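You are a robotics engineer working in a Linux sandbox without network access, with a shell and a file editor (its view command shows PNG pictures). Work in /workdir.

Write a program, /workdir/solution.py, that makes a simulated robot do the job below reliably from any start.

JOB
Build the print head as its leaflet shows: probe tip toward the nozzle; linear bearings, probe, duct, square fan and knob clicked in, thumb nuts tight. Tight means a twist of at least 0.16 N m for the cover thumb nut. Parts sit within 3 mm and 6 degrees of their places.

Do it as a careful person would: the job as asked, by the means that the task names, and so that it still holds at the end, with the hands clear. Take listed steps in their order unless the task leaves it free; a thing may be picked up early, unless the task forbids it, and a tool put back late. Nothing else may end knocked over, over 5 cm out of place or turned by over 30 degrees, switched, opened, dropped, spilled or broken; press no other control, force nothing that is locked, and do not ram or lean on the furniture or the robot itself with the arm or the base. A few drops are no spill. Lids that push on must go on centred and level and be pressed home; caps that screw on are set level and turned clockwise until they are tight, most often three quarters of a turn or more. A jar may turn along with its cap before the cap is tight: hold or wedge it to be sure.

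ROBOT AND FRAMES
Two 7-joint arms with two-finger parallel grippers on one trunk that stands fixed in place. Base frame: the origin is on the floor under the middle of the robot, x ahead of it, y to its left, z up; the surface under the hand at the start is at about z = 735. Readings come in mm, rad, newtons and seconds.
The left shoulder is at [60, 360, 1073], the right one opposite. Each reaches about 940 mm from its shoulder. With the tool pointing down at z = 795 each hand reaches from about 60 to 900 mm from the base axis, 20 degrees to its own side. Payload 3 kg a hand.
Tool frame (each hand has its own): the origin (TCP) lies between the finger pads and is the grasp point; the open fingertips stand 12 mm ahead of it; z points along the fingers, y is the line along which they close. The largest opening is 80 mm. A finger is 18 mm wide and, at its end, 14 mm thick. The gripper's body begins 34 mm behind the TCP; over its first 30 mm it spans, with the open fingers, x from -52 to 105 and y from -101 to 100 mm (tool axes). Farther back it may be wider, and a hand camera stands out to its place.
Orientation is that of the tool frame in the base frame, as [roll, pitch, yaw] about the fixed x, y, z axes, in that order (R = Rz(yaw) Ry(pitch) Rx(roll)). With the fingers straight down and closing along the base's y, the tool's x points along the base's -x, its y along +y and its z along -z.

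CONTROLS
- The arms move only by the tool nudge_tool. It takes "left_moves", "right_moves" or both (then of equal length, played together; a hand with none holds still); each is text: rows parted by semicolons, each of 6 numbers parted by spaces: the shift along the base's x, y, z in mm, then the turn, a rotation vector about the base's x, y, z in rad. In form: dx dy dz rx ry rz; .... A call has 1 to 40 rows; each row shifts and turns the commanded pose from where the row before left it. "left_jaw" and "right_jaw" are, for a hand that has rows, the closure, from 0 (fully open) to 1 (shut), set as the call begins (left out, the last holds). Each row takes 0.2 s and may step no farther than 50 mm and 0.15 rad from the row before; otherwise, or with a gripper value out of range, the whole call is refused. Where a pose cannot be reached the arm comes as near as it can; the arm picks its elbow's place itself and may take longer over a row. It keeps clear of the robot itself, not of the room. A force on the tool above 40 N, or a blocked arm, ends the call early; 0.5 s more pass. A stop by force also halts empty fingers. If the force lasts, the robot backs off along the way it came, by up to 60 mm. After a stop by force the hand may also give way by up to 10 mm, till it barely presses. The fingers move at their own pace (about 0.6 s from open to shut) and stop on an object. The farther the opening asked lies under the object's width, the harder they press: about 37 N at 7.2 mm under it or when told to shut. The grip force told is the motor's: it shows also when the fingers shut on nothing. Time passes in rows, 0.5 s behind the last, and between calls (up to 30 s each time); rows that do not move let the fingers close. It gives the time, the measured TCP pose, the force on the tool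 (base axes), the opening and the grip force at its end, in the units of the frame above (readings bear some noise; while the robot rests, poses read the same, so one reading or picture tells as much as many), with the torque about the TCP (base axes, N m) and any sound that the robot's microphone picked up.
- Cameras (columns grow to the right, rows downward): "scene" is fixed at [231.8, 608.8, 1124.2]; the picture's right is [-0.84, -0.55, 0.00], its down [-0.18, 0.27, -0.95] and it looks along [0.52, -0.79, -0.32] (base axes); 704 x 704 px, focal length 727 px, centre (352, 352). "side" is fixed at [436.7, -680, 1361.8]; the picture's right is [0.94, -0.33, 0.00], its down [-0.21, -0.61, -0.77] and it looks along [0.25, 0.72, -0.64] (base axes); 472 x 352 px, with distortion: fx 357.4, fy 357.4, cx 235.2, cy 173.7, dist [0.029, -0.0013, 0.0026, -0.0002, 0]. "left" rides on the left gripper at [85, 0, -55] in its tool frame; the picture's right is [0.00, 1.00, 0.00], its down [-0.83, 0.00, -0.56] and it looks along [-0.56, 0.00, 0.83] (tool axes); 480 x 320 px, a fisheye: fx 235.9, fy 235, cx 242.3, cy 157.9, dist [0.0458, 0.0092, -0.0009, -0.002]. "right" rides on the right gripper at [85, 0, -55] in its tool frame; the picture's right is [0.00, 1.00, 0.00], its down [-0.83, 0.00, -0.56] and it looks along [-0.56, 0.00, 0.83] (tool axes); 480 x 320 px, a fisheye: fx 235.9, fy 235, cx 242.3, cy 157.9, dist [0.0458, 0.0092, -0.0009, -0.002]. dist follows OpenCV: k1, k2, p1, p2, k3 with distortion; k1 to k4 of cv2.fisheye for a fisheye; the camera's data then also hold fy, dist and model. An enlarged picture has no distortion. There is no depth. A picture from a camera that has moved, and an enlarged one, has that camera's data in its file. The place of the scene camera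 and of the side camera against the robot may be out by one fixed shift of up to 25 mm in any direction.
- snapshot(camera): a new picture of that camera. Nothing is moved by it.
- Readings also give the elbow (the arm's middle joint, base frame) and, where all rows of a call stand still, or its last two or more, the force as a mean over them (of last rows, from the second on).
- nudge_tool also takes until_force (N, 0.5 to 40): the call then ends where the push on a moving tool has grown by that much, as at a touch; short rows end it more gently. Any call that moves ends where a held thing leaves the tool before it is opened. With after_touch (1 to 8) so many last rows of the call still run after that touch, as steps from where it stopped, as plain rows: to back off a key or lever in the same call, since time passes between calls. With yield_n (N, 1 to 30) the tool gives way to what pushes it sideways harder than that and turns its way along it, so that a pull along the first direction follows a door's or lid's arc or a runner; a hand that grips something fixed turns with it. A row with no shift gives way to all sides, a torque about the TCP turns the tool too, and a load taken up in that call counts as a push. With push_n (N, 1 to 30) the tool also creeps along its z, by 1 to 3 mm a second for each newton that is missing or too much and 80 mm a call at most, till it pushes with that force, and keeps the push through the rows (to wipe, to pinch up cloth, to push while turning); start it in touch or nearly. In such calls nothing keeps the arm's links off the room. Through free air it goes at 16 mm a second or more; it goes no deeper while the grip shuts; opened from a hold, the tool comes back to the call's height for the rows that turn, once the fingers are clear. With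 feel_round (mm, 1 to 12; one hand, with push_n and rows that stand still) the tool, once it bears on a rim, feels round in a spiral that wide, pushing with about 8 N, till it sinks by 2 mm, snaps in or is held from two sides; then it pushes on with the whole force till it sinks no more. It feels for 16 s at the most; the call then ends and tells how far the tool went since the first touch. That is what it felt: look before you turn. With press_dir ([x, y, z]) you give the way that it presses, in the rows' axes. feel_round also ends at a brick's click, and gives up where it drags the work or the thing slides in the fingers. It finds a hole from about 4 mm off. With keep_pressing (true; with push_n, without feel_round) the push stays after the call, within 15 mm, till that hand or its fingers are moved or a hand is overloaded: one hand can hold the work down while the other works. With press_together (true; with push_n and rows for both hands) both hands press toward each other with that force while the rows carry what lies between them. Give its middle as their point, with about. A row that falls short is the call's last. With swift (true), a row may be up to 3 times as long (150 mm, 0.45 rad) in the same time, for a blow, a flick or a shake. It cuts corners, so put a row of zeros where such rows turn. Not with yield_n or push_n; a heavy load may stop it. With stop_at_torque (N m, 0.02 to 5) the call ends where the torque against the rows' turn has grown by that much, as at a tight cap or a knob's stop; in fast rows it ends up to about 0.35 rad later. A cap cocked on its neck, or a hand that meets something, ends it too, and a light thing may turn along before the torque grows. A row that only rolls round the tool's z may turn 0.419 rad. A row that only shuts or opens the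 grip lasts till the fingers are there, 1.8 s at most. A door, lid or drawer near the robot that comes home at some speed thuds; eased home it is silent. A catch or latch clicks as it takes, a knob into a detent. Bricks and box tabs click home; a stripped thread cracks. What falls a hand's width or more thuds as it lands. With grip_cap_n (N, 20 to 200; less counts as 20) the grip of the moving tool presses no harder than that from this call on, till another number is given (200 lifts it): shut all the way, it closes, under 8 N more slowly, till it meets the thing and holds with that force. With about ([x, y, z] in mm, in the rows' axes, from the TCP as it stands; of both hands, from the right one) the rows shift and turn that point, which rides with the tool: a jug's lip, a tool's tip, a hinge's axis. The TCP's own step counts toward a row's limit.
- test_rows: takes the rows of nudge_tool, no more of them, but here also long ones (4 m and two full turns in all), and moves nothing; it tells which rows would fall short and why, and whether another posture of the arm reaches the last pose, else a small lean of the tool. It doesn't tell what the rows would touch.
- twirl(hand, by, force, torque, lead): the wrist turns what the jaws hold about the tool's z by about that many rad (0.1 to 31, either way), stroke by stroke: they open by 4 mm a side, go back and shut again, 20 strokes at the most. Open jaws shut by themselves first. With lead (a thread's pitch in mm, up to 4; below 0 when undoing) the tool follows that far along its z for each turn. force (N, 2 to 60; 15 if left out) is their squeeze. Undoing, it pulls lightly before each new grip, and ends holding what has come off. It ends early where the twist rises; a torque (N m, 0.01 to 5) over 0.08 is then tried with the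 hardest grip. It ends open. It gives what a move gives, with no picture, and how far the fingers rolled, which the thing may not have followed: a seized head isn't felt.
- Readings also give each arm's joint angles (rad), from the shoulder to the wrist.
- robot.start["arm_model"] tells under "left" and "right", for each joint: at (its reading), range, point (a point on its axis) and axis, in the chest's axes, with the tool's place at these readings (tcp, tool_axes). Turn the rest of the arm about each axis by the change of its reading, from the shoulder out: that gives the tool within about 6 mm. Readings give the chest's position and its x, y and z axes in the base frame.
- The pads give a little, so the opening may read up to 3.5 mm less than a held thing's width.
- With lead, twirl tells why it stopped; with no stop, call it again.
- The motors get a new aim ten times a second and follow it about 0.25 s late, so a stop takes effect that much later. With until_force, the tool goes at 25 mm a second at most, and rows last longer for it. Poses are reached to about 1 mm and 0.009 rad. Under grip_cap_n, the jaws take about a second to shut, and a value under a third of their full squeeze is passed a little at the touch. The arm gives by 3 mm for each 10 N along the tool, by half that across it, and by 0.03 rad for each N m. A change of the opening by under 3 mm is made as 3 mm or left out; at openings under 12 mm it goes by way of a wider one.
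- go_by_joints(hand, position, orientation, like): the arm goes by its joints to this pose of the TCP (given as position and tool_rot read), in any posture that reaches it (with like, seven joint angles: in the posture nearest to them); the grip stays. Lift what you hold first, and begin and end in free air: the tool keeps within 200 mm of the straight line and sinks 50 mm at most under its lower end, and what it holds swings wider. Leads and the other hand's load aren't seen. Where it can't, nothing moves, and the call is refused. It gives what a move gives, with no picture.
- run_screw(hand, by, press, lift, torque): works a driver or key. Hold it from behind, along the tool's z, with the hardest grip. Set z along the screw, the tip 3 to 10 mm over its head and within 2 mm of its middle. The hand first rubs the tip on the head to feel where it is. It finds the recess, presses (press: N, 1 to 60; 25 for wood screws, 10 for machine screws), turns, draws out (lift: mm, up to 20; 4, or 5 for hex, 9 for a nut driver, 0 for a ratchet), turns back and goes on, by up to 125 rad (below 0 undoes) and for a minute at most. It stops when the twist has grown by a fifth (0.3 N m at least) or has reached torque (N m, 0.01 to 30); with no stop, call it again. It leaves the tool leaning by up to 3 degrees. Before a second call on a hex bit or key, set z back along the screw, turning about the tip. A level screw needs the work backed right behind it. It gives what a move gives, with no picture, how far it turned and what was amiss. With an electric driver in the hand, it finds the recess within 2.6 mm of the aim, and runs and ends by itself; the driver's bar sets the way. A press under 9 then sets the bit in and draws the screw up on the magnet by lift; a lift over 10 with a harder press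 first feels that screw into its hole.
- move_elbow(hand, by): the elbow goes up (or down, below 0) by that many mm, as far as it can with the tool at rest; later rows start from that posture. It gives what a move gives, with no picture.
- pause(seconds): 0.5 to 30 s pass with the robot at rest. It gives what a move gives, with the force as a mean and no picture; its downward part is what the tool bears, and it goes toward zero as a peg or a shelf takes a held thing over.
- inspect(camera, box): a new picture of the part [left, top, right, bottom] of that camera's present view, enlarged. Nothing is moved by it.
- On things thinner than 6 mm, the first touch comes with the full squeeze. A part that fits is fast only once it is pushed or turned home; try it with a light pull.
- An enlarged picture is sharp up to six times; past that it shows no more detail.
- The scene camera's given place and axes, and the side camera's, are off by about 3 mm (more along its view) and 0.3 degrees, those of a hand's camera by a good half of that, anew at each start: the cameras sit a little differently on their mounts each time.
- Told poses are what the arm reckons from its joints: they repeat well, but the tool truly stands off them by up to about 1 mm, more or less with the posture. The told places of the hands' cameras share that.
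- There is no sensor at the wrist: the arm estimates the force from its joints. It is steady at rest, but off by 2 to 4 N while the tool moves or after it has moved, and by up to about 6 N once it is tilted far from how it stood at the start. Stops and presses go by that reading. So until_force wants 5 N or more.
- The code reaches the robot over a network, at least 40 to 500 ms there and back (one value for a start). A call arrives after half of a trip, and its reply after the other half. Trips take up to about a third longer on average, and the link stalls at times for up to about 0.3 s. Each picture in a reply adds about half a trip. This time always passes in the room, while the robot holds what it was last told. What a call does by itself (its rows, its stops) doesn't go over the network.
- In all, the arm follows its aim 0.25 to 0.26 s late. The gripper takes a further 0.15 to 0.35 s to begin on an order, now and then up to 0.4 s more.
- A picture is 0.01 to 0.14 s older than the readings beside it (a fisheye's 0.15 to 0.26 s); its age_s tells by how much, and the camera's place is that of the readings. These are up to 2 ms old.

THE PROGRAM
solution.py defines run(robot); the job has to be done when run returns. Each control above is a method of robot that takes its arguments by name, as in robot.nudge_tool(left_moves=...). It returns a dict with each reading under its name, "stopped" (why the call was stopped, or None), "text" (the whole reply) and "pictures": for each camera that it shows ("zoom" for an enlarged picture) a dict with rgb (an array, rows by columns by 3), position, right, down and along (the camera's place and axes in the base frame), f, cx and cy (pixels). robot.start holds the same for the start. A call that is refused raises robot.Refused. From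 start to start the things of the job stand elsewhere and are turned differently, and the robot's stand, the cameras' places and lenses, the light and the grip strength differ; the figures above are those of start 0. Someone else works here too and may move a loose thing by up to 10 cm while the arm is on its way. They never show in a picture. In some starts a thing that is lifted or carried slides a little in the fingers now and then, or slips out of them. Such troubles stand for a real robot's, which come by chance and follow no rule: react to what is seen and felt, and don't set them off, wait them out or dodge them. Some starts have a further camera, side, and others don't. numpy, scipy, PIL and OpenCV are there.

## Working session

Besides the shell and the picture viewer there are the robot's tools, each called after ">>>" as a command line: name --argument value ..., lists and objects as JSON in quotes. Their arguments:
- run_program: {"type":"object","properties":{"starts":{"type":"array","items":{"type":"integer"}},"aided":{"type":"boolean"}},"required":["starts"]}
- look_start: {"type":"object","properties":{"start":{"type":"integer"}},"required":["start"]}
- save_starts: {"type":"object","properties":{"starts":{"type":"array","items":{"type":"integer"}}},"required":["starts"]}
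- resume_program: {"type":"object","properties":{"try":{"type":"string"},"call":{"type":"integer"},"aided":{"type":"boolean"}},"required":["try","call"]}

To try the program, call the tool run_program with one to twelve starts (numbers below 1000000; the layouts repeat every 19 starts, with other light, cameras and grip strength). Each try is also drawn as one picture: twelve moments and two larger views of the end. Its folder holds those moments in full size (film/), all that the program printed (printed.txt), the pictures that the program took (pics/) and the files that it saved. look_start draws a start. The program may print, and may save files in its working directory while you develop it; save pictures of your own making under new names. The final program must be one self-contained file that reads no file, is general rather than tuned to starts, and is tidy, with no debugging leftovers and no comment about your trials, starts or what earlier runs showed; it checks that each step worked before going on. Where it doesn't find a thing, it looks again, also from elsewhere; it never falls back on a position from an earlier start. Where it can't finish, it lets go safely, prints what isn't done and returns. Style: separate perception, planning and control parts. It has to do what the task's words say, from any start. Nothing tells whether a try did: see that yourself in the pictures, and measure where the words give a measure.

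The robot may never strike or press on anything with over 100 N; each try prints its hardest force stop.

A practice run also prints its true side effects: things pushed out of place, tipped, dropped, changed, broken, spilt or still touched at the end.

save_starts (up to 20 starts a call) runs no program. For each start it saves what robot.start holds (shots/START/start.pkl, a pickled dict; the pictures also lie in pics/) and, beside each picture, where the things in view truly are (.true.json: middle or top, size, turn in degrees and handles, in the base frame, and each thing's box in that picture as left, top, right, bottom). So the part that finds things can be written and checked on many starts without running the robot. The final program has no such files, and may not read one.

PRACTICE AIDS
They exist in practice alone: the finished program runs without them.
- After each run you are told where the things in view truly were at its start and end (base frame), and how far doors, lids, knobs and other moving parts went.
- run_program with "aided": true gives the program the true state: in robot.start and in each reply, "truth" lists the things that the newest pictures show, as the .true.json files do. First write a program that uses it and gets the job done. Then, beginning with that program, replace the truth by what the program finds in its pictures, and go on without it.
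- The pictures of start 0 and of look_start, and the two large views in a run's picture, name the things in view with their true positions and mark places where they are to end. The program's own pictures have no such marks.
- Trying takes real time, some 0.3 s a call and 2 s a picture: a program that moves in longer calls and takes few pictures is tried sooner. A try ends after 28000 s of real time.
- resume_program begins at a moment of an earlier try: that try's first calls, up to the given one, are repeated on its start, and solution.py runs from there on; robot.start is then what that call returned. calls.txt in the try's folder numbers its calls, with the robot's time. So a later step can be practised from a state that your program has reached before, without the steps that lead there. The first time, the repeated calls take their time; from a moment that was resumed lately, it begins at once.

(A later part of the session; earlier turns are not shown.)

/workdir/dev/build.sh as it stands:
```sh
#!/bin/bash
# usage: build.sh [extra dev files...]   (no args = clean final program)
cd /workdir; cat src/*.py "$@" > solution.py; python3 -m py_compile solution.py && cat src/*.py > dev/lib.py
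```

>>> run_program --starts '[149,150,151,152,153,154,155,156,157,158,159,160]'

```text
start 149: the program ran to its end; ended at 952 s after 664 calls; force stops 0; side effects: none; picture: runs/043_start149/film.png
truly, at the start (base frame, mm): head carriage middle [527.0, 85.0, 767.0], turned -101.0 degrees; extruder motor middle [672.0, 74.0, 763.0], turned 18.0 degrees; extruder body middle [609.0, 274.0, 744.0], turned 59.0 degrees; drive gear middle [371.0, 233.0, 742.0], turned 88.0 degrees; idler wheel middle [385.0, 326.0, 740.0], turned 3.0 degrees; extruder cover middle [479.0, 299.0, 738.0], turned -124.0 degrees; hot end middle [619.0, -57.0, 743.0], turned -49.0 degrees; round blower middle [570.0, -247.0, 742.0], turned -70.0 degrees; cover thumb nut middle [380.0, 93.0, 741.0], turned -159.0 degrees; cover thumb nut middle [397.0, 148.0, 741.0], turned 112.0 degrees; feed knob middle [503.0, 201.0, 740.0], turned -4.0 degrees; square fan middle [630.0, -163.0, 740.0], turned -151.0 degrees; air duct middle [475.0, -95.0, 746.0], turned -119.0 degrees; bed probe middle [477.0, -225.0, 741.0], turned -173.0 degrees; linear bearing middle [522.0, -106.0, 742.0], turned 58.0 degrees; linear bearing middle [416.0, 192.0, 742.0], turned -75.0 degrees
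truly, at the end (base frame, mm): head carriage middle [519.0, 96.0, 767.0], turned -124.0 degrees; extruder motor middle [542.0, 90.0, 769.0], turned -124.0 degrees; extruder body middle [541.0, 90.0, 774.0], turned -124.0 degrees; drive gear middle [542.0, 90.0, 774.0], turned -26.0 degrees; idler wheel middle [551.0, 104.0, 776.0], turned -143.0 degrees; extruder cover middle [541.0, 90.0, 786.0], turned -124.0 degrees; hot end middle [500.0, 127.0, 773.0], turned -124.0 degrees; round blower middle [473.0, 84.0, 748.0], turned -124.0 degrees; cover thumb nut middle [565.0, 125.0, 796.0], turned -112.0 degrees; cover thumb nut middle [518.0, 55.0, 796.0], turned 110.0 degrees; feed knob middle [542.0, 90.0, 796.0], turned -66.0 degrees; square fan middle [511.0, 120.0, 787.0], turned -34.0 degrees; air duct middle [457.0, 122.0, 753.0], turned -124.0 degrees; bed probe middle [517.0, 158.0, 755.0], turned -124.0 degrees; linear bearing middle [592.0, 92.0, 748.0], turned 56.0 degrees; linear bearing middle [558.0, 42.0, 748.0], turned 56.0 degrees
664 The print head is built.
real 2013 cpu 119

start 150: the program ran to its end; ended at 988 s after 633 calls; force stops 0; side effects: none; picture: runs/043_start150/film.png
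truly, at the start (base frame, mm): head carriage middle [531.0, 10.0, 767.0], turned -106.0 degrees; extruder motor middle [395.0, -52.0, 763.0], turned -25.0 degrees; extruder body middle [613.0, 208.0, 744.0], turned -76.0 degrees; drive gear middle [604.0, 117.0, 742.0], turned 90.0 degrees; idler wheel middle [621.0, -181.0, 740.0], turned 31.0 degrees; extruder cover middle [398.0, 240.0, 738.0], turned 103.0 degrees; hot end middle [699.0, 67.0, 743.0], turned 72.0 degrees; round blower middle [539.0, -167.0, 742.0], turned -115.0 degrees; cover thumb nut middle [680.0, 9.0, 741.0], turned -173.0 degrees; cover thumb nut middle [399.0, 128.0, 741.0], turned 99.0 degrees; feed knob middle [462.0, -302.0, 740.0], turned -1.0 degrees; square fan middle [524.0, -330.0, 740.0], turned -59.0 degrees; air duct middle [464.0, -109.0, 746.0], turned -99.0 degrees; bed probe middle [339.0, -185.0, 741.0], turned -63.0 degrees; linear bearing middle [454.0, 125.0, 742.0], turned 56.0 degrees; linear bearing middle [574.0, -248.0, 742.0], turned 36.0 degrees
truly, at the end (base frame, mm): head carriage middle [526.0, 20.0, 767.0], turned -130.0 degrees; extruder motor middle [549.0, 12.0, 769.0], turned -130.0 degrees; extruder body middle [548.0, 12.0, 774.0], turned -130.0 degrees; drive gear middle [548.0, 12.0, 774.0], turned 51.0 degrees; idler wheel middle [559.0, 25.0, 776.0], turned 83.0 degrees; extruder cover middle [548.0, 13.0, 786.0], turned 51.0 degrees; hot end middle [510.0, 54.0, 773.0], turned -130.0 degrees; round blower middle [480.0, 13.0, 748.0], turned -129.0 degrees; cover thumb nut middle [575.0, 45.0, 796.0], turned -14.0 degrees; cover thumb nut middle [521.0, -20.0, 796.0], turned 106.0 degrees; feed knob middle [549.0, 12.0, 796.0], turned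 -41.0 degrees; square fan middle [521.0, 45.0, 787.0], turned 140.0 degrees; air duct middle [467.0, 52.0, 753.0], turned -130.0 degrees; bed probe middle [531.0, 83.0, 755.0], turned -129.0 degrees; linear bearing middle [561.0, -37.0, 748.0], turned 50.0 degrees; linear bearing middle [599.0, 9.0, 748.0], turned 50.0 degrees
633 The print head is built.
real 2166 cpu 100

start 151: the program ran to its end; ended at 1133 s after 684 calls; force stops 0; side effects: none; picture: runs/043_start151/film.png
truly, at the start (base frame, mm): head carriage middle [626.0, 69.0, 767.0], turned 93.0 degrees; extruder motor middle [388.0, 284.0, 763.0], turned 46.0 degrees; extruder body middle [455.0, 172.0, 744.0], turned 50.0 degrees; drive gear middle [501.0, -22.0, 742.0], turned -118.0 degrees; idler wheel middle [348.0, 209.0, 740.0], turned 65.0 degrees; extruder cover middle [358.0, 131.0, 738.0], turned 113.0 degrees; hot end middle [687.0, 233.0, 743.0], turned -66.0 degrees; round blower middle [746.0, -170.0, 742.0], turned 62.0 degrees; cover thumb nut middle [516.0, 277.0, 741.0], turned 13.0 degrees; cover thumb nut middle [475.0, 86.0, 741.0], turned 116.0 degrees; feed knob middle [491.0, -79.0, 740.0], turned -122.0 degrees; square fan middle [442.0, -13.0, 740.0], turned 90.0 degrees; air duct middle [539.0, -41.0, 746.0], turned -98.0 degrees; bed probe middle [594.0, -111.0, 741.0], turned -11.0 degrees; linear bearing middle [644.0, -155.0, 742.0], turned -103.0 degrees; linear bearing middle [629.0, -202.0, 742.0], turned -92.0 degrees
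truly, at the end (base frame, mm): head carriage middle [627.0, 61.0, 767.0], turned 77.0 degrees; extruder motor middle [604.0, 58.0, 769.0], turned -103.0 degrees; extruder body middle [604.0, 58.0, 774.0], turned 77.0 degrees; drive gear middle [604.0, 58.0, 774.0], turned 170.0 degrees; idler wheel middle [600.0, 42.0, 776.0], turned -57.0 degrees; extruder cover middle [604.0, 58.0, 786.0], turned 77.0 degrees; hot end middle [656.0, 38.0, 773.0], turned 77.0 degrees; round blower middle [666.0, 88.0, 748.0], turned 77.0 degrees; cover thumb nut middle [614.0, 99.0, 796.0], turned -91.0 degrees; cover thumb nut middle [595.0, 17.0, 796.0], turned 53.0 degrees; feed knob middle [604.0, 58.0, 796.0], turned -22.0 degrees; square fan middle [643.0, 41.0, 787.0], turned 167.0 degrees; air duct middle [695.0, 59.0, 753.0], turned 78.0 degrees; bed probe middle [651.0, 3.0, 755.0], turned 77.0 degrees; linear bearing middle [558.0, 38.0, 748.0], turned -103.0 degrees; linear bearing middle [571.0, 96.0, 748.0], turned -103.0 degrees
221 Trying again: the blower slid in the fingers
684 The print head is built.
real 2518 cpu 105

start 152: the program ran to its end; ended at 1124 s after 689 calls; force stops 0; side effects: none; picture: runs/043_start152/film.png
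truly, at the start (base frame, mm): head carriage middle [772.0, -65.0, 767.0], turned -89.0 degrees; extruder motor middle [667.0, 136.0, 763.0], turned -132.0 degrees; extruder body middle [540.0, 48.0, 744.0], turned 159.0 degrees; drive gear middle [651.0, 78.0, 742.0], turned 97.0 degrees; idler wheel middle [573.0, 120.0, 740.0], turned 176.0 degrees; extruder cover middle [802.0, 244.0, 738.0], turned 32.0 degrees; hot end middle [536.0, -344.0, 743.0], turned -14.0 degrees; round blower middle [720.0, -280.0, 742.0], turned 45.0 degrees; cover thumb nut middle [651.0, -151.0, 741.0], turned 43.0 degrees; cover thumb nut middle [647.0, 243.0, 741.0], turned 88.0 degrees; feed knob middle [732.0, 81.0, 740.0], turned 45.0 degrees; square fan middle [716.0, -190.0, 740.0], turned 3.0 degrees; air duct middle [623.0, -67.0, 746.0], turned -85.0 degrees; bed probe middle [614.0, -318.0, 741.0], turned 33.0 degrees; linear bearing middle [625.0, -2.0, 742.0], turned -132.0 degrees; linear bearing middle [501.0, -62.0, 742.0], turned -1.0 degrees
truly, at the end (base frame, mm): head carriage middle [682.0, -38.0, 767.0], turned -129.0 degrees; extruder motor middle [705.0, -46.0, 769.0], turned 141.0 degrees; extruder body middle [705.0, -45.0, 774.0], turned -129.0 degrees; drive gear middle [705.0, -46.0, 774.0], turned 78.0 degrees; idler wheel middle [715.0, -32.0, 776.0], turned -114.0 degrees; extruder cover middle [705.0, -46.0, 786.0], turned -129.0 degrees; hot end middle [667.0, -4.0, 773.0], turned -129.0 degrees; round blower middle [636.0, -46.0, 748.0], turned -129.0 degrees; cover thumb nut middle [678.0, -78.0, 796.0], turned -47.0 degrees; cover thumb nut middle [731.0, -13.0, 796.0], turned 41.0 degrees; feed knob middle [705.0, -46.0, 796.0], turned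 136.0 degrees; square fan middle [677.0, -13.0, 787.0], turned 51.0 degrees; air duct middle [623.0, -6.0, 753.0], turned -130.0 degrees; bed probe middle [687.0, 24.0, 755.0], turned -129.0 degrees; linear bearing middle [755.0, -48.0, 748.0], turned -129.0 degrees; linear bearing middle [718.0, -95.0, 748.0], turned -129.0 degrees
689 The print head is built.
real 2258 cpu 110

start 153: the program ran to its end; ended at 971 s after 612 calls; force stops 0; side effects: none; picture: runs/043_start153/film.png
truly, at the start (base frame, mm): head carriage middle [554.0, 3.0, 767.0], turned -166.0 degrees; extruder motor middle [562.0, 244.0, 763.0], turned 95.0 degrees; extruder body middle [725.0, 222.0, 744.0], turned 79.0 degrees; drive gear middle [675.0, -88.0, 742.0], turned -151.0 degrees; idler wheel middle [401.0, 45.0, 740.0], turned -19.0 degrees; extruder cover middle [444.0, 239.0, 738.0], turned 77.0 degrees; hot end middle [683.0, 86.0, 743.0], turned 16.0 degrees; round blower middle [636.0, -209.0, 742.0], turned -4.0 degrees; cover thumb nut middle [528.0, -123.0, 741.0], turned -118.0 degrees; cover thumb nut middle [436.0, -54.0, 741.0], turned -180.0 degrees; feed knob middle [619.0, 186.0, 740.0], turned -78.0 degrees; square fan middle [737.0, -208.0, 740.0], turned -74.0 degrees; air duct middle [624.0, -124.0, 746.0], turned -65.0 degrees; bed probe middle [570.0, -300.0, 741.0], turned -56.0 degrees; linear bearing middle [591.0, 125.0, 742.0], turned 124.0 degrees; linear bearing middle [741.0, 3.0, 742.0], turned 92.0 degrees
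truly, at the end (base frame, mm): head carriage middle [564.0, 11.0, 767.0], turned -180.0 degrees; extruder motor middle [572.0, -11.0, 769.0], turned 90.0 degrees; extruder body middle [572.0, -11.0, 774.0], turned -180.0 degrees; drive gear middle [572.0, -11.0, 774.0], turned -172.0 degrees; idler wheel middle [589.0, -11.0, 776.0], turned -167.0 degrees; extruder cover middle [572.0, -11.0, 786.0], turned 0.0 degrees; hot end middle [579.0, 45.0, 773.0], turned -180.0 degrees; round blower middle [529.0, 42.0, 748.0], turned -180.0 degrees; cover thumb nut middle [530.0, -11.0, 796.0], turned -146.0 degrees; cover thumb nut middle [614.0, -11.0, 796.0], turned -176.0 degrees; feed knob middle [572.0, -11.0, 796.0], turned -118.0 degrees; square fan middle [580.0, 31.0, 787.0], turned 0.0 degrees; air duct middle [551.0, 77.0, 753.0], turned -180.0 degrees; bed probe middle [615.0, 47.0, 755.0], turned 180.0 degrees; linear bearing middle [542.0, -52.0, 748.0], turned -179.0 degrees; linear bearing middle [602.0, -52.0, 748.0], turned 1.0 degrees
612 The print head is built.
real 2083 cpu 94

start 154: the program ran to its end; ended at 1379 s after 705 calls; force stops 0; side effects: none; picture: runs/043_start154/film.png
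truly, at the start (base frame, mm): head carriage middle [598.0, -91.0, 767.0], turned -89.0 degrees; extruder motor middle [720.0, -14.0, 763.0], turned 89.0 degrees; extruder body middle [601.0, 177.0, 744.0], turned 67.0 degrees; drive gear middle [416.0, 71.0, 742.0], turned -76.0 degrees; idler wheel middle [504.0, 12.0, 740.0], turned 134.0 degrees; extruder cover middle [442.0, 149.0, 738.0], turned 80.0 degrees; hot end middle [629.0, -227.0, 743.0], turned 47.0 degrees; round blower middle [588.0, -426.0, 742.0], turned -90.0 degrees; cover thumb nut middle [430.0, -48.0, 741.0], turned 96.0 degrees; cover thumb nut middle [568.0, 10.0, 741.0], turned 116.0 degrees; feed knob middle [487.0, -50.0, 740.0], turned -3.0 degrees; square fan middle [743.0, -259.0, 740.0], turned 139.0 degrees; air duct middle [544.0, -256.0, 746.0], turned -65.0 degrees; bed probe middle [630.0, -282.0, 741.0], turned -83.0 degrees; linear bearing middle [397.0, -392.0, 742.0], turned 20.0 degrees; linear bearing middle [397.0, -183.0, 743.0], turned 70.0 degrees
truly, at the end (base frame, mm): head carriage middle [609.0, -79.0, 767.0], turned -105.0 degrees; extruder motor middle [633.0, -77.0, 769.0], turned 165.0 degrees; extruder body middle [633.0, -77.0, 774.0], turned -105.0 degrees; drive gear middle [633.0, -77.0, 774.0], turned -110.0 degrees; idler wheel middle [637.0, -60.0, 776.0], turned 160.0 degrees; extruder cover middle [633.0, -77.0, 786.0], turned 75.0 degrees; hot end middle [581.0, -56.0, 773.0], turned -104.0 degrees; round blower middle [570.0, -105.0, 748.0], turned -105.0 degrees; cover thumb nut middle [643.0, -37.0, 796.0], turned 52.0 degrees; cover thumb nut middle [622.0, -118.0, 796.0], turned -17.0 degrees; feed knob middle [633.0, -77.0, 796.0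], turned 91.0 degrees; square fan middle [594.0, -59.0, 787.0], turned 165.0 degrees; air duct middle [542.0, -75.0, 753.0], turned -105.0 degrees; bed probe middle [587.0, -21.0, 755.0], turned -105.0 degrees; linear bearing middle [665.0, -117.0, 748.0], turned 75.0 degrees; linear bearing middle [680.0, -58.0, 748.0], turned 75.0 degrees
131 Trying again: the bearing is not where it was seen
221 Trying again: the right hand stopped in row 2 (right hand): the held thing left the tool; the commanded pose is now the measured one
326 Trying again: the extruder body slid in the fingers
650 Trying again: the knob slid in the fingers
705 The print head is built.
real 2718 cpu 146

start 155: the program ran to its end; ended at 1298 s after 665 calls; force stops 0; side effects: none; picture: runs/043_start155/film.png
truly, at the start (base frame, mm): head carriage middle [512.0, -9.0, 767.0], turned -9.0 degrees; extruder motor middle [706.0, 107.0, 763.0], turned 159.0 degrees; extruder body middle [643.0, 238.0, 744.0], turned -82.0 degrees; drive gear middle [461.0, 212.0, 742.0], turned 27.0 degrees; idler wheel middle [550.0, -150.0, 740.0], turned -160.0 degrees; extruder cover middle [527.0, 197.0, 738.0], turned 119.0 degrees; hot end middle [676.0, 18.0, 743.0], turned -3.0 degrees; round blower middle [611.0, -307.0, 742.0], turned -21.0 degrees; cover thumb nut middle [391.0, 206.0, 741.0], turned 53.0 degrees; cover thumb nut middle [369.0, -69.0, 741.0], turned -125.0 degrees; feed knob middle [396.0, -123.0, 740.0], turned -140.0 degrees; square fan middle [696.0, -165.0, 740.0], turned 27.0 degrees; air duct middle [488.0, -207.0, 746.0], turned -70.0 degrees; bed probe middle [511.0, -343.0, 741.0], turned -164.0 degrees; linear bearing middle [627.0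, -106.0, 742.0], turned -108.0 degrees; linear bearing middle [387.0, 63.0, 742.0], turned 145.0 degrees
truly, at the end (base frame, mm): head carriage middle [507.0, -12.0, 767.0], turned -28.0 degrees; extruder motor middle [511.0, 11.0, 769.0], turned 62.0 degrees; extruder body middle [511.0, 11.0, 774.0], turned -28.0 degrees; drive gear middle [511.0, 11.0, 774.0], turned 128.0 degrees; idler wheel middle [496.0, 19.0, 776.0], turned 143.0 degrees; extruder cover middle [511.0, 11.0, 786.0], turned -28.0 degrees; hot end middle [477.0, -34.0, 773.0], turned -28.0 degrees; round blower middle [523.0, -56.0, 748.0], turned -28.0 degrees; cover thumb nut middle [548.0, -9.0, 796.0], turned -154.0 degrees; cover thumb nut middle [474.0, 31.0, 796.0], turned 49.0 degrees; feed knob middle [511.0, 11.0, 796.0], turned -118.0 degrees; square fan middle [484.0, -22.0, 787.0], turned 62.0 degrees; air duct middle [488.0, -76.0, 753.0], turned -28.0 degrees; bed probe middle [445.0, -20.0, 755.0], turned -28.0 degrees; linear bearing middle [503.0, 61.0, 748.0], turned -28.0 degrees; linear bearing middle [556.0, 33.0, 748.0], turned -28.0 degrees
268 Trying again: the extruder body slid in the fingers
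281 Trying again: the extruder body is not where it was seen
665 The print head is built.
real 2744 cpu 99

start 156: the program ran to its end; ended at 1096 s after 673 calls; force stops 0; side effects: none; picture: runs/043_start156/film.png
truly, at the start (base frame, mm): head carriage middle [484.0, -4.0, 767.0], turned -93.0 degrees; extruder motor middle [507.0, 172.0, 763.0], turned 69.0 degrees; extruder body middle [516.0, 261.0, 744.0], turned 164.0 degrees; drive gear middle [560.0, 123.0, 742.0], turned 178.0 degrees; idler wheel middle [354.0, 19.0, 740.0], turned 5.0 degrees; extruder cover middle [378.0, 221.0, 738.0], turned -46.0 degrees; hot end middle [622.0, -9.0, 743.0], turned 104.0 degrees; round blower middle [583.0, -194.0, 742.0], turned 97.0 degrees; cover thumb nut middle [607.0, 188.0, 741.0], turned 125.0 degrees; cover thumb nut middle [603.0, 77.0, 741.0], turned 120.0 degrees; feed knob middle [362.0, -314.0, 740.0], turned 47.0 degrees; square fan middle [504.0, -288.0, 740.0], turned 157.0 degrees; air duct middle [444.0, -146.0, 746.0], turned -62.0 degrees; bed probe middle [341.0, -84.0, 741.0], turned -109.0 degrees; linear bearing middle [298.0, -254.0, 742.0], turned -5.0 degrees; linear bearing middle [303.0, 30.0, 742.0], turned -54.0 degrees
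truly, at the end (base frame, mm): head carriage middle [486.0, -4.0, 767.0], turned -100.0 degrees; extruder motor middle [510.0, 1.0, 769.0], turned 80.0 degrees; extruder body middle [510.0, 0.0, 774.0], turned -100.0 degrees; drive gear middle [510.0, 1.0, 774.0], turned 142.0 degrees; idler wheel middle [512.0, 17.0, 776.0], turned 100.0 degrees; extruder cover middle [510.0, 0.0, 786.0], turned -100.0 degrees; hot end middle [457.0, 17.0, 773.0], turned -100.0 degrees; round blower middle [450.0, -33.0, 748.0], turned -100.0 degrees; cover thumb nut middle [517.0, 42.0, 796.0], turned 58.0 degrees; cover thumb nut middle [502.0, -41.0, 796.0], turned 90.0 degrees; feed knob middle [510.0, 1.0, 796.0], turned 117.0 degrees; square fan middle [469.0, 15.0, 787.0], turned -100.0 degrees; air duct middle [419.0, -6.0, 753.0], turned -99.0 degrees; bed probe middle [460.0, 52.0, 755.0], turned -100.0 degrees; linear bearing middle [555.0, 23.0, 748.0], turned -100.0 degrees; linear bearing middle [545.0, -36.0, 748.0], turned 80.0 degrees
673 The print head is built.
real 2438 cpu 99

start 157: the program ran to its end; ended at 1498 s after 815 calls; force stops 1, the hardest at 40 N; side effects: none; picture: runs/043_start157/film.png
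truly, at the start (base frame, mm): head carriage middle [542.0, 83.0, 767.0], turned -99.0 degrees; extruder motor middle [629.0, 269.0, 763.0], turned 138.0 degrees; extruder body middle [535.0, 238.0, 744.0], turned 107.0 degrees; drive gear middle [367.0, -10.0, 742.0], turned 65.0 degrees; idler wheel middle [641.0, -26.0, 740.0], turned -12.0 degrees; extruder cover middle [413.0, 294.0, 738.0], turned -60.0 degrees; hot end middle [507.0, -46.0, 743.0], turned 53.0 degrees; round blower middle [615.0, -80.0, 742.0], turned -83.0 degrees; cover thumb nut middle [388.0, 159.0, 741.0], turned 94.0 degrees; cover thumb nut middle [395.0, 36.0, 741.0], turned -117.0 degrees; feed knob middle [347.0, 132.0, 740.0], turned 97.0 degrees; square fan middle [559.0, -235.0, 740.0], turned 172.0 degrees; air duct middle [501.0, -114.0, 746.0], turned -70.0 degrees; bed probe middle [507.0, -196.0, 741.0], turned -177.0 degrees; linear bearing middle [633.0, -142.0, 742.0], turned 70.0 degrees; linear bearing middle [335.0, -60.0, 742.0], turned -25.0 degrees
truly, at the end (base frame, mm): head carriage middle [544.0, 97.0, 767.0], turned -133.0 degrees; extruder motor middle [566.0, 88.0, 769.0], turned 137.0 degrees; extruder body middle [566.0, 88.0, 774.0], turned -134.0 degrees; drive gear middle [566.0, 88.0, 774.0], turned 92.0 degrees; idler wheel middle [577.0, 101.0, 776.0], turned 57.0 degrees; extruder cover middle [566.0, 88.0, 786.0], turned -133.0 degrees; hot end middle [531.0, 132.0, 773.0], turned -133.0 degrees; round blower middle [498.0, 93.0, 748.0], turned -133.0 degrees; cover thumb nut middle [537.0, 58.0, 796.0], turned 151.0 degrees; cover thumb nut middle [595.0, 119.0, 796.0], turned -121.0 degrees; feed knob middle [566.0, 88.0, 796.0], turned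 -6.0 degrees; square fan middle [541.0, 123.0, 787.0], turned -133.0 degrees; air duct middle [487.0, 133.0, 753.0], turned -133.0 degrees; bed probe middle [553.0, 159.0, 755.0], turned -134.0 degrees; linear bearing middle [575.0, 38.0, 748.0], turned 47.0 degrees; linear bearing middle [616.0, 82.0, 748.0], turned -133.0 degrees
105 Trying again: the left hand stopped in row 9 (left hand): the held thing left the tool; the commanded pose is now the measured one
355 Trying again: the left hand stopped in row 1 (left hand): the held thing left the tool; the commanded pose is now the measured one
381 Trying again: the left hand stopped in row 5 (left hand): the held thing left the tool; the commanded pose is now the measured one
416 Trying again: the extruder body is not where it was seen
519 Trying again: the cover slid in the fingers
815 The print head is built.
real 2913 cpu 417

start 158: the program ran to its end; ended at 1048 s after 649 calls; force stops 0; side effects: none; picture: runs/043_start158/film.png
truly, at the start (base frame, mm): head carriage middle [596.0, -30.0, 767.0], turned 108.0 degrees; extruder motor middle [401.0, 284.0, 763.0], turned 152.0 degrees; extruder body middle [502.0, 293.0, 744.0], turned 96.0 degrees; drive gear middle [387.0, 139.0, 742.0], turned -90.0 degrees; idler wheel middle [434.0, 79.0, 740.0], turned 5.0 degrees; extruder cover middle [632.0, 158.0, 738.0], turned -28.0 degrees; hot end middle [752.0, -239.0, 743.0], turned 37.0 degrees; round blower middle [383.0, -22.0, 742.0], turned -102.0 degrees; cover thumb nut middle [589.0, 297.0, 741.0], turned 49.0 degrees; cover thumb nut middle [455.0, 192.0, 741.0], turned -27.0 degrees; feed knob middle [359.0, 63.0, 740.0], turned 175.0 degrees; square fan middle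 [500.0, -246.0, 740.0], turned -70.0 degrees; air duct middle [460.0, -72.0, 746.0], turned -89.0 degrees; bed probe middle [675.0, -294.0, 741.0], turned -29.0 degrees; linear bearing middle [536.0, 85.0, 742.0], turned 81.0 degrees; linear bearing middle [456.0, 130.0, 742.0], turned 24.0 degrees
truly, at the end (base frame, mm): head carriage middle [596.0, -43.0, 767.0], turned 82.0 degrees; extruder motor middle [573.0, -48.0, 769.0], turned -98.0 degrees; extruder body middle [573.0, -48.0, 774.0], turned 82.0 degrees; drive gear middle [573.0, -48.0, 774.0], turned -18.0 degrees; idler wheel middle [570.0, -64.0, 776.0], turned 58.0 degrees; extruder cover middle [573.0, -48.0, 786.0], turned -98.0 degrees; hot end middle [626.0, -63.0, 773.0], turned 82.0 degrees; round blower middle [632.0, -14.0, 748.0], turned 82.0 degrees; cover thumb nut middle [579.0, -6.0, 796.0], turned -61.0 degrees; cover thumb nut middle [566.0, -89.0, 796.0], turned -28.0 degrees; feed knob middle [573.0, -48.0, 796.0], turned -164.0 degrees; square fan middle [613.0, -62.0, 787.0], turned 172.0 degrees; air duct middle [663.0, -40.0, 753.0], turned 83.0 degrees; bed probe middle [624.0, -99.0, 755.0], turned 81.0 degrees; linear bearing middle [536.0, -12.0, 748.0], turned -98.0 degrees; linear bearing middle [528.0, -71.0, 748.0], turned -98.0 degrees
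222 Trying again: the hot end lay too cramped to be held properly
649 The print head is built.
real 2213 cpu 159

start 159: the program ran to its end; ended at 1103 s after 645 calls; force stops 0; side effects: none; picture: runs/043_start159/film.png
truly, at the start (base frame, mm): head carriage middle [480.0, -29.0, 767.0], turned 5.0 degrees; extruder motor middle [641.0, 36.0, 763.0], turned 63.0 degrees; extruder body middle [700.0, 138.0, 744.0], turned -121.0 degrees; drive gear middle [654.0, -24.0, 742.0], turned -126.0 degrees; idler wheel middle [596.0, -259.0, 740.0], turned -28.0 degrees; extruder cover middle [423.0, 143.0, 738.0], turned -48.0 degrees; hot end middle [447.0, -417.0, 743.0], turned 6.0 degrees; round blower middle [441.0, -291.0, 742.0], turned -79.0 degrees; cover thumb nut middle [601.0, -53.0, 741.0], turned 171.0 degrees; cover thumb nut middle [346.0, 105.0, 741.0], turned -29.0 degrees; feed knob middle [476.0, -142.0, 740.0], turned -179.0 degrees; square fan middle [514.0, -217.0, 740.0], turned -54.0 degrees; air duct middle [334.0, -147.0, 746.0], turned -111.0 degrees; bed probe middle [304.0, -56.0, 741.0], turned 1.0 degrees; linear bearing middle [283.0, -345.0, 742.0], turned 88.0 degrees; linear bearing middle [432.0, -361.0, 742.0], turned 177.0 degrees
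truly, at the end (base frame, mm): head carriage middle [479.0, -29.0, 767.0], turned 1.0 degrees; extruder motor middle [471.0, -6.0, 769.0], turned 1.0 degrees; extruder body middle [471.0, -7.0, 774.0], turned 1.0 degrees; drive gear middle [471.0, -6.0, 774.0], turned 6.0 degrees; idler wheel middle [454.0, -7.0, 776.0], turned 55.0 degrees; extruder cover middle [471.0, -7.0, 786.0], turned -179.0 degrees; hot end middle [464.0, -62.0, 773.0], turned 1.0 degrees; round blower middle [515.0, -59.0, 748.0], turned 1.0 degrees; cover thumb nut middle [429.0, -8.0, 796.0], turned 36.0 degrees; cover thumb nut middle [513.0, -6.0, 796.0], turned -131.0 degrees; feed knob middle [471.0, -6.0, 796.0], turned 134.0 degrees; square fan middle [464.0, -49.0, 787.0], turned 1.0 degrees; air duct middle [494.0, -94.0, 753.0], turned 1.0 degrees; bed probe middle [429.0, -66.0, 755.0], turned 2.0 degrees; linear bearing middle [440.0, 34.0, 748.0], turned -178.0 degrees; linear bearing middle [500.0, 35.0, 748.0], turned -179.0 degrees
645 The print head is built.
real 2294 cpu 95

start 160: the program ran to its end; ended at 1092 s after 702 calls; force stops 0; side effects: none; picture: runs/043_start160/film.png
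truly, at the start (base frame, mm): head carriage middle [492.0, 32.0, 767.0], turned 6.0 degrees; extruder motor middle [667.0, 165.0, 763.0], turned -27.0 degrees; extruder body middle [530.0, 231.0, 744.0], turned -141.0 degrees; drive gear middle [377.0, 263.0, 742.0], turned 9.0 degrees; idler wheel middle [411.0, 171.0, 740.0], turned 147.0 degrees; extruder cover middle [332.0, -5.0, 738.0], turned -38.0 degrees; hot end middle [575.0, -181.0, 743.0], turned -165.0 degrees; round blower middle [550.0, -296.0, 742.0], turned 45.0 degrees; cover thumb nut middle [448.0, 268.0, 741.0], turned 119.0 degrees; cover thumb nut middle [382.0, -79.0, 741.0], turned 166.0 degrees; feed knob middle [298.0, -215.0, 740.0], turned -56.0 degrees; square fan middle [389.0, -324.0, 740.0], turned -143.0 degrees; air duct middle [476.0, -186.0, 746.0], turned -88.0 degrees; bed probe middle [285.0, -154.0, 741.0], turned 125.0 degrees; linear bearing middle [676.0, -121.0, 742.0], turned 143.0 degrees; linear bearing middle [474.0, -346.0, 742.0], turned 147.0 degrees
truly, at the end (base frame, mm): head carriage middle [493.0, 27.0, 767.0], turned 0.0 degrees; extruder motor middle [485.0, 49.0, 769.0], turned 90.0 degrees; extruder body middle [485.0, 49.0, 774.0], turned 0.0 degrees; drive gear middle [485.0, 49.0, 774.0], turned 13.0 degrees; idler wheel middle [467.0, 49.0, 776.0], turned -24.0 degrees; extruder cover middle [485.0, 49.0, 786.0], turned -180.0 degrees; hot end middle [478.0, -6.0, 773.0], turned 0.0 degrees; round blower middle [529.0, -4.0, 748.0], turned 0.0 degrees; cover thumb nut middle [527.0, 49.0, 796.0], turned 47.0 degrees; cover thumb nut middle [443.0, 48.0, 796.0], turned 84.0 degrees; feed knob middle [485.0, 49.0, 796.0], turned 144.0 degrees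; square fan middle [477.0, 7.0, 787.0], turned -180.0 degrees; air duct middle [507.0, -39.0, 753.0], turned 1.0 degrees; bed probe middle [442.0, -10.0, 755.0], turned 2.0 degrees; linear bearing middle [455.0, 90.0, 748.0], turned -180.0 degrees; linear bearing middle [515.0, 90.0, 748.0], turned -180.0 degrees
89 Trying again: the probe slid in the fingers
136 Trying again: the bearing is not where it was seen
140 Trying again: the bearing is not where it was seen
147 Trying again: the bearing is not where it was seen
257 Trying again: the hot end slid in the fingers
325 Trying again: the left hand stopped in row 12 (left hand): the held thing left the tool; the commanded pose is now the measured one
702 The print head is built.
real 2253 cpu 158
```

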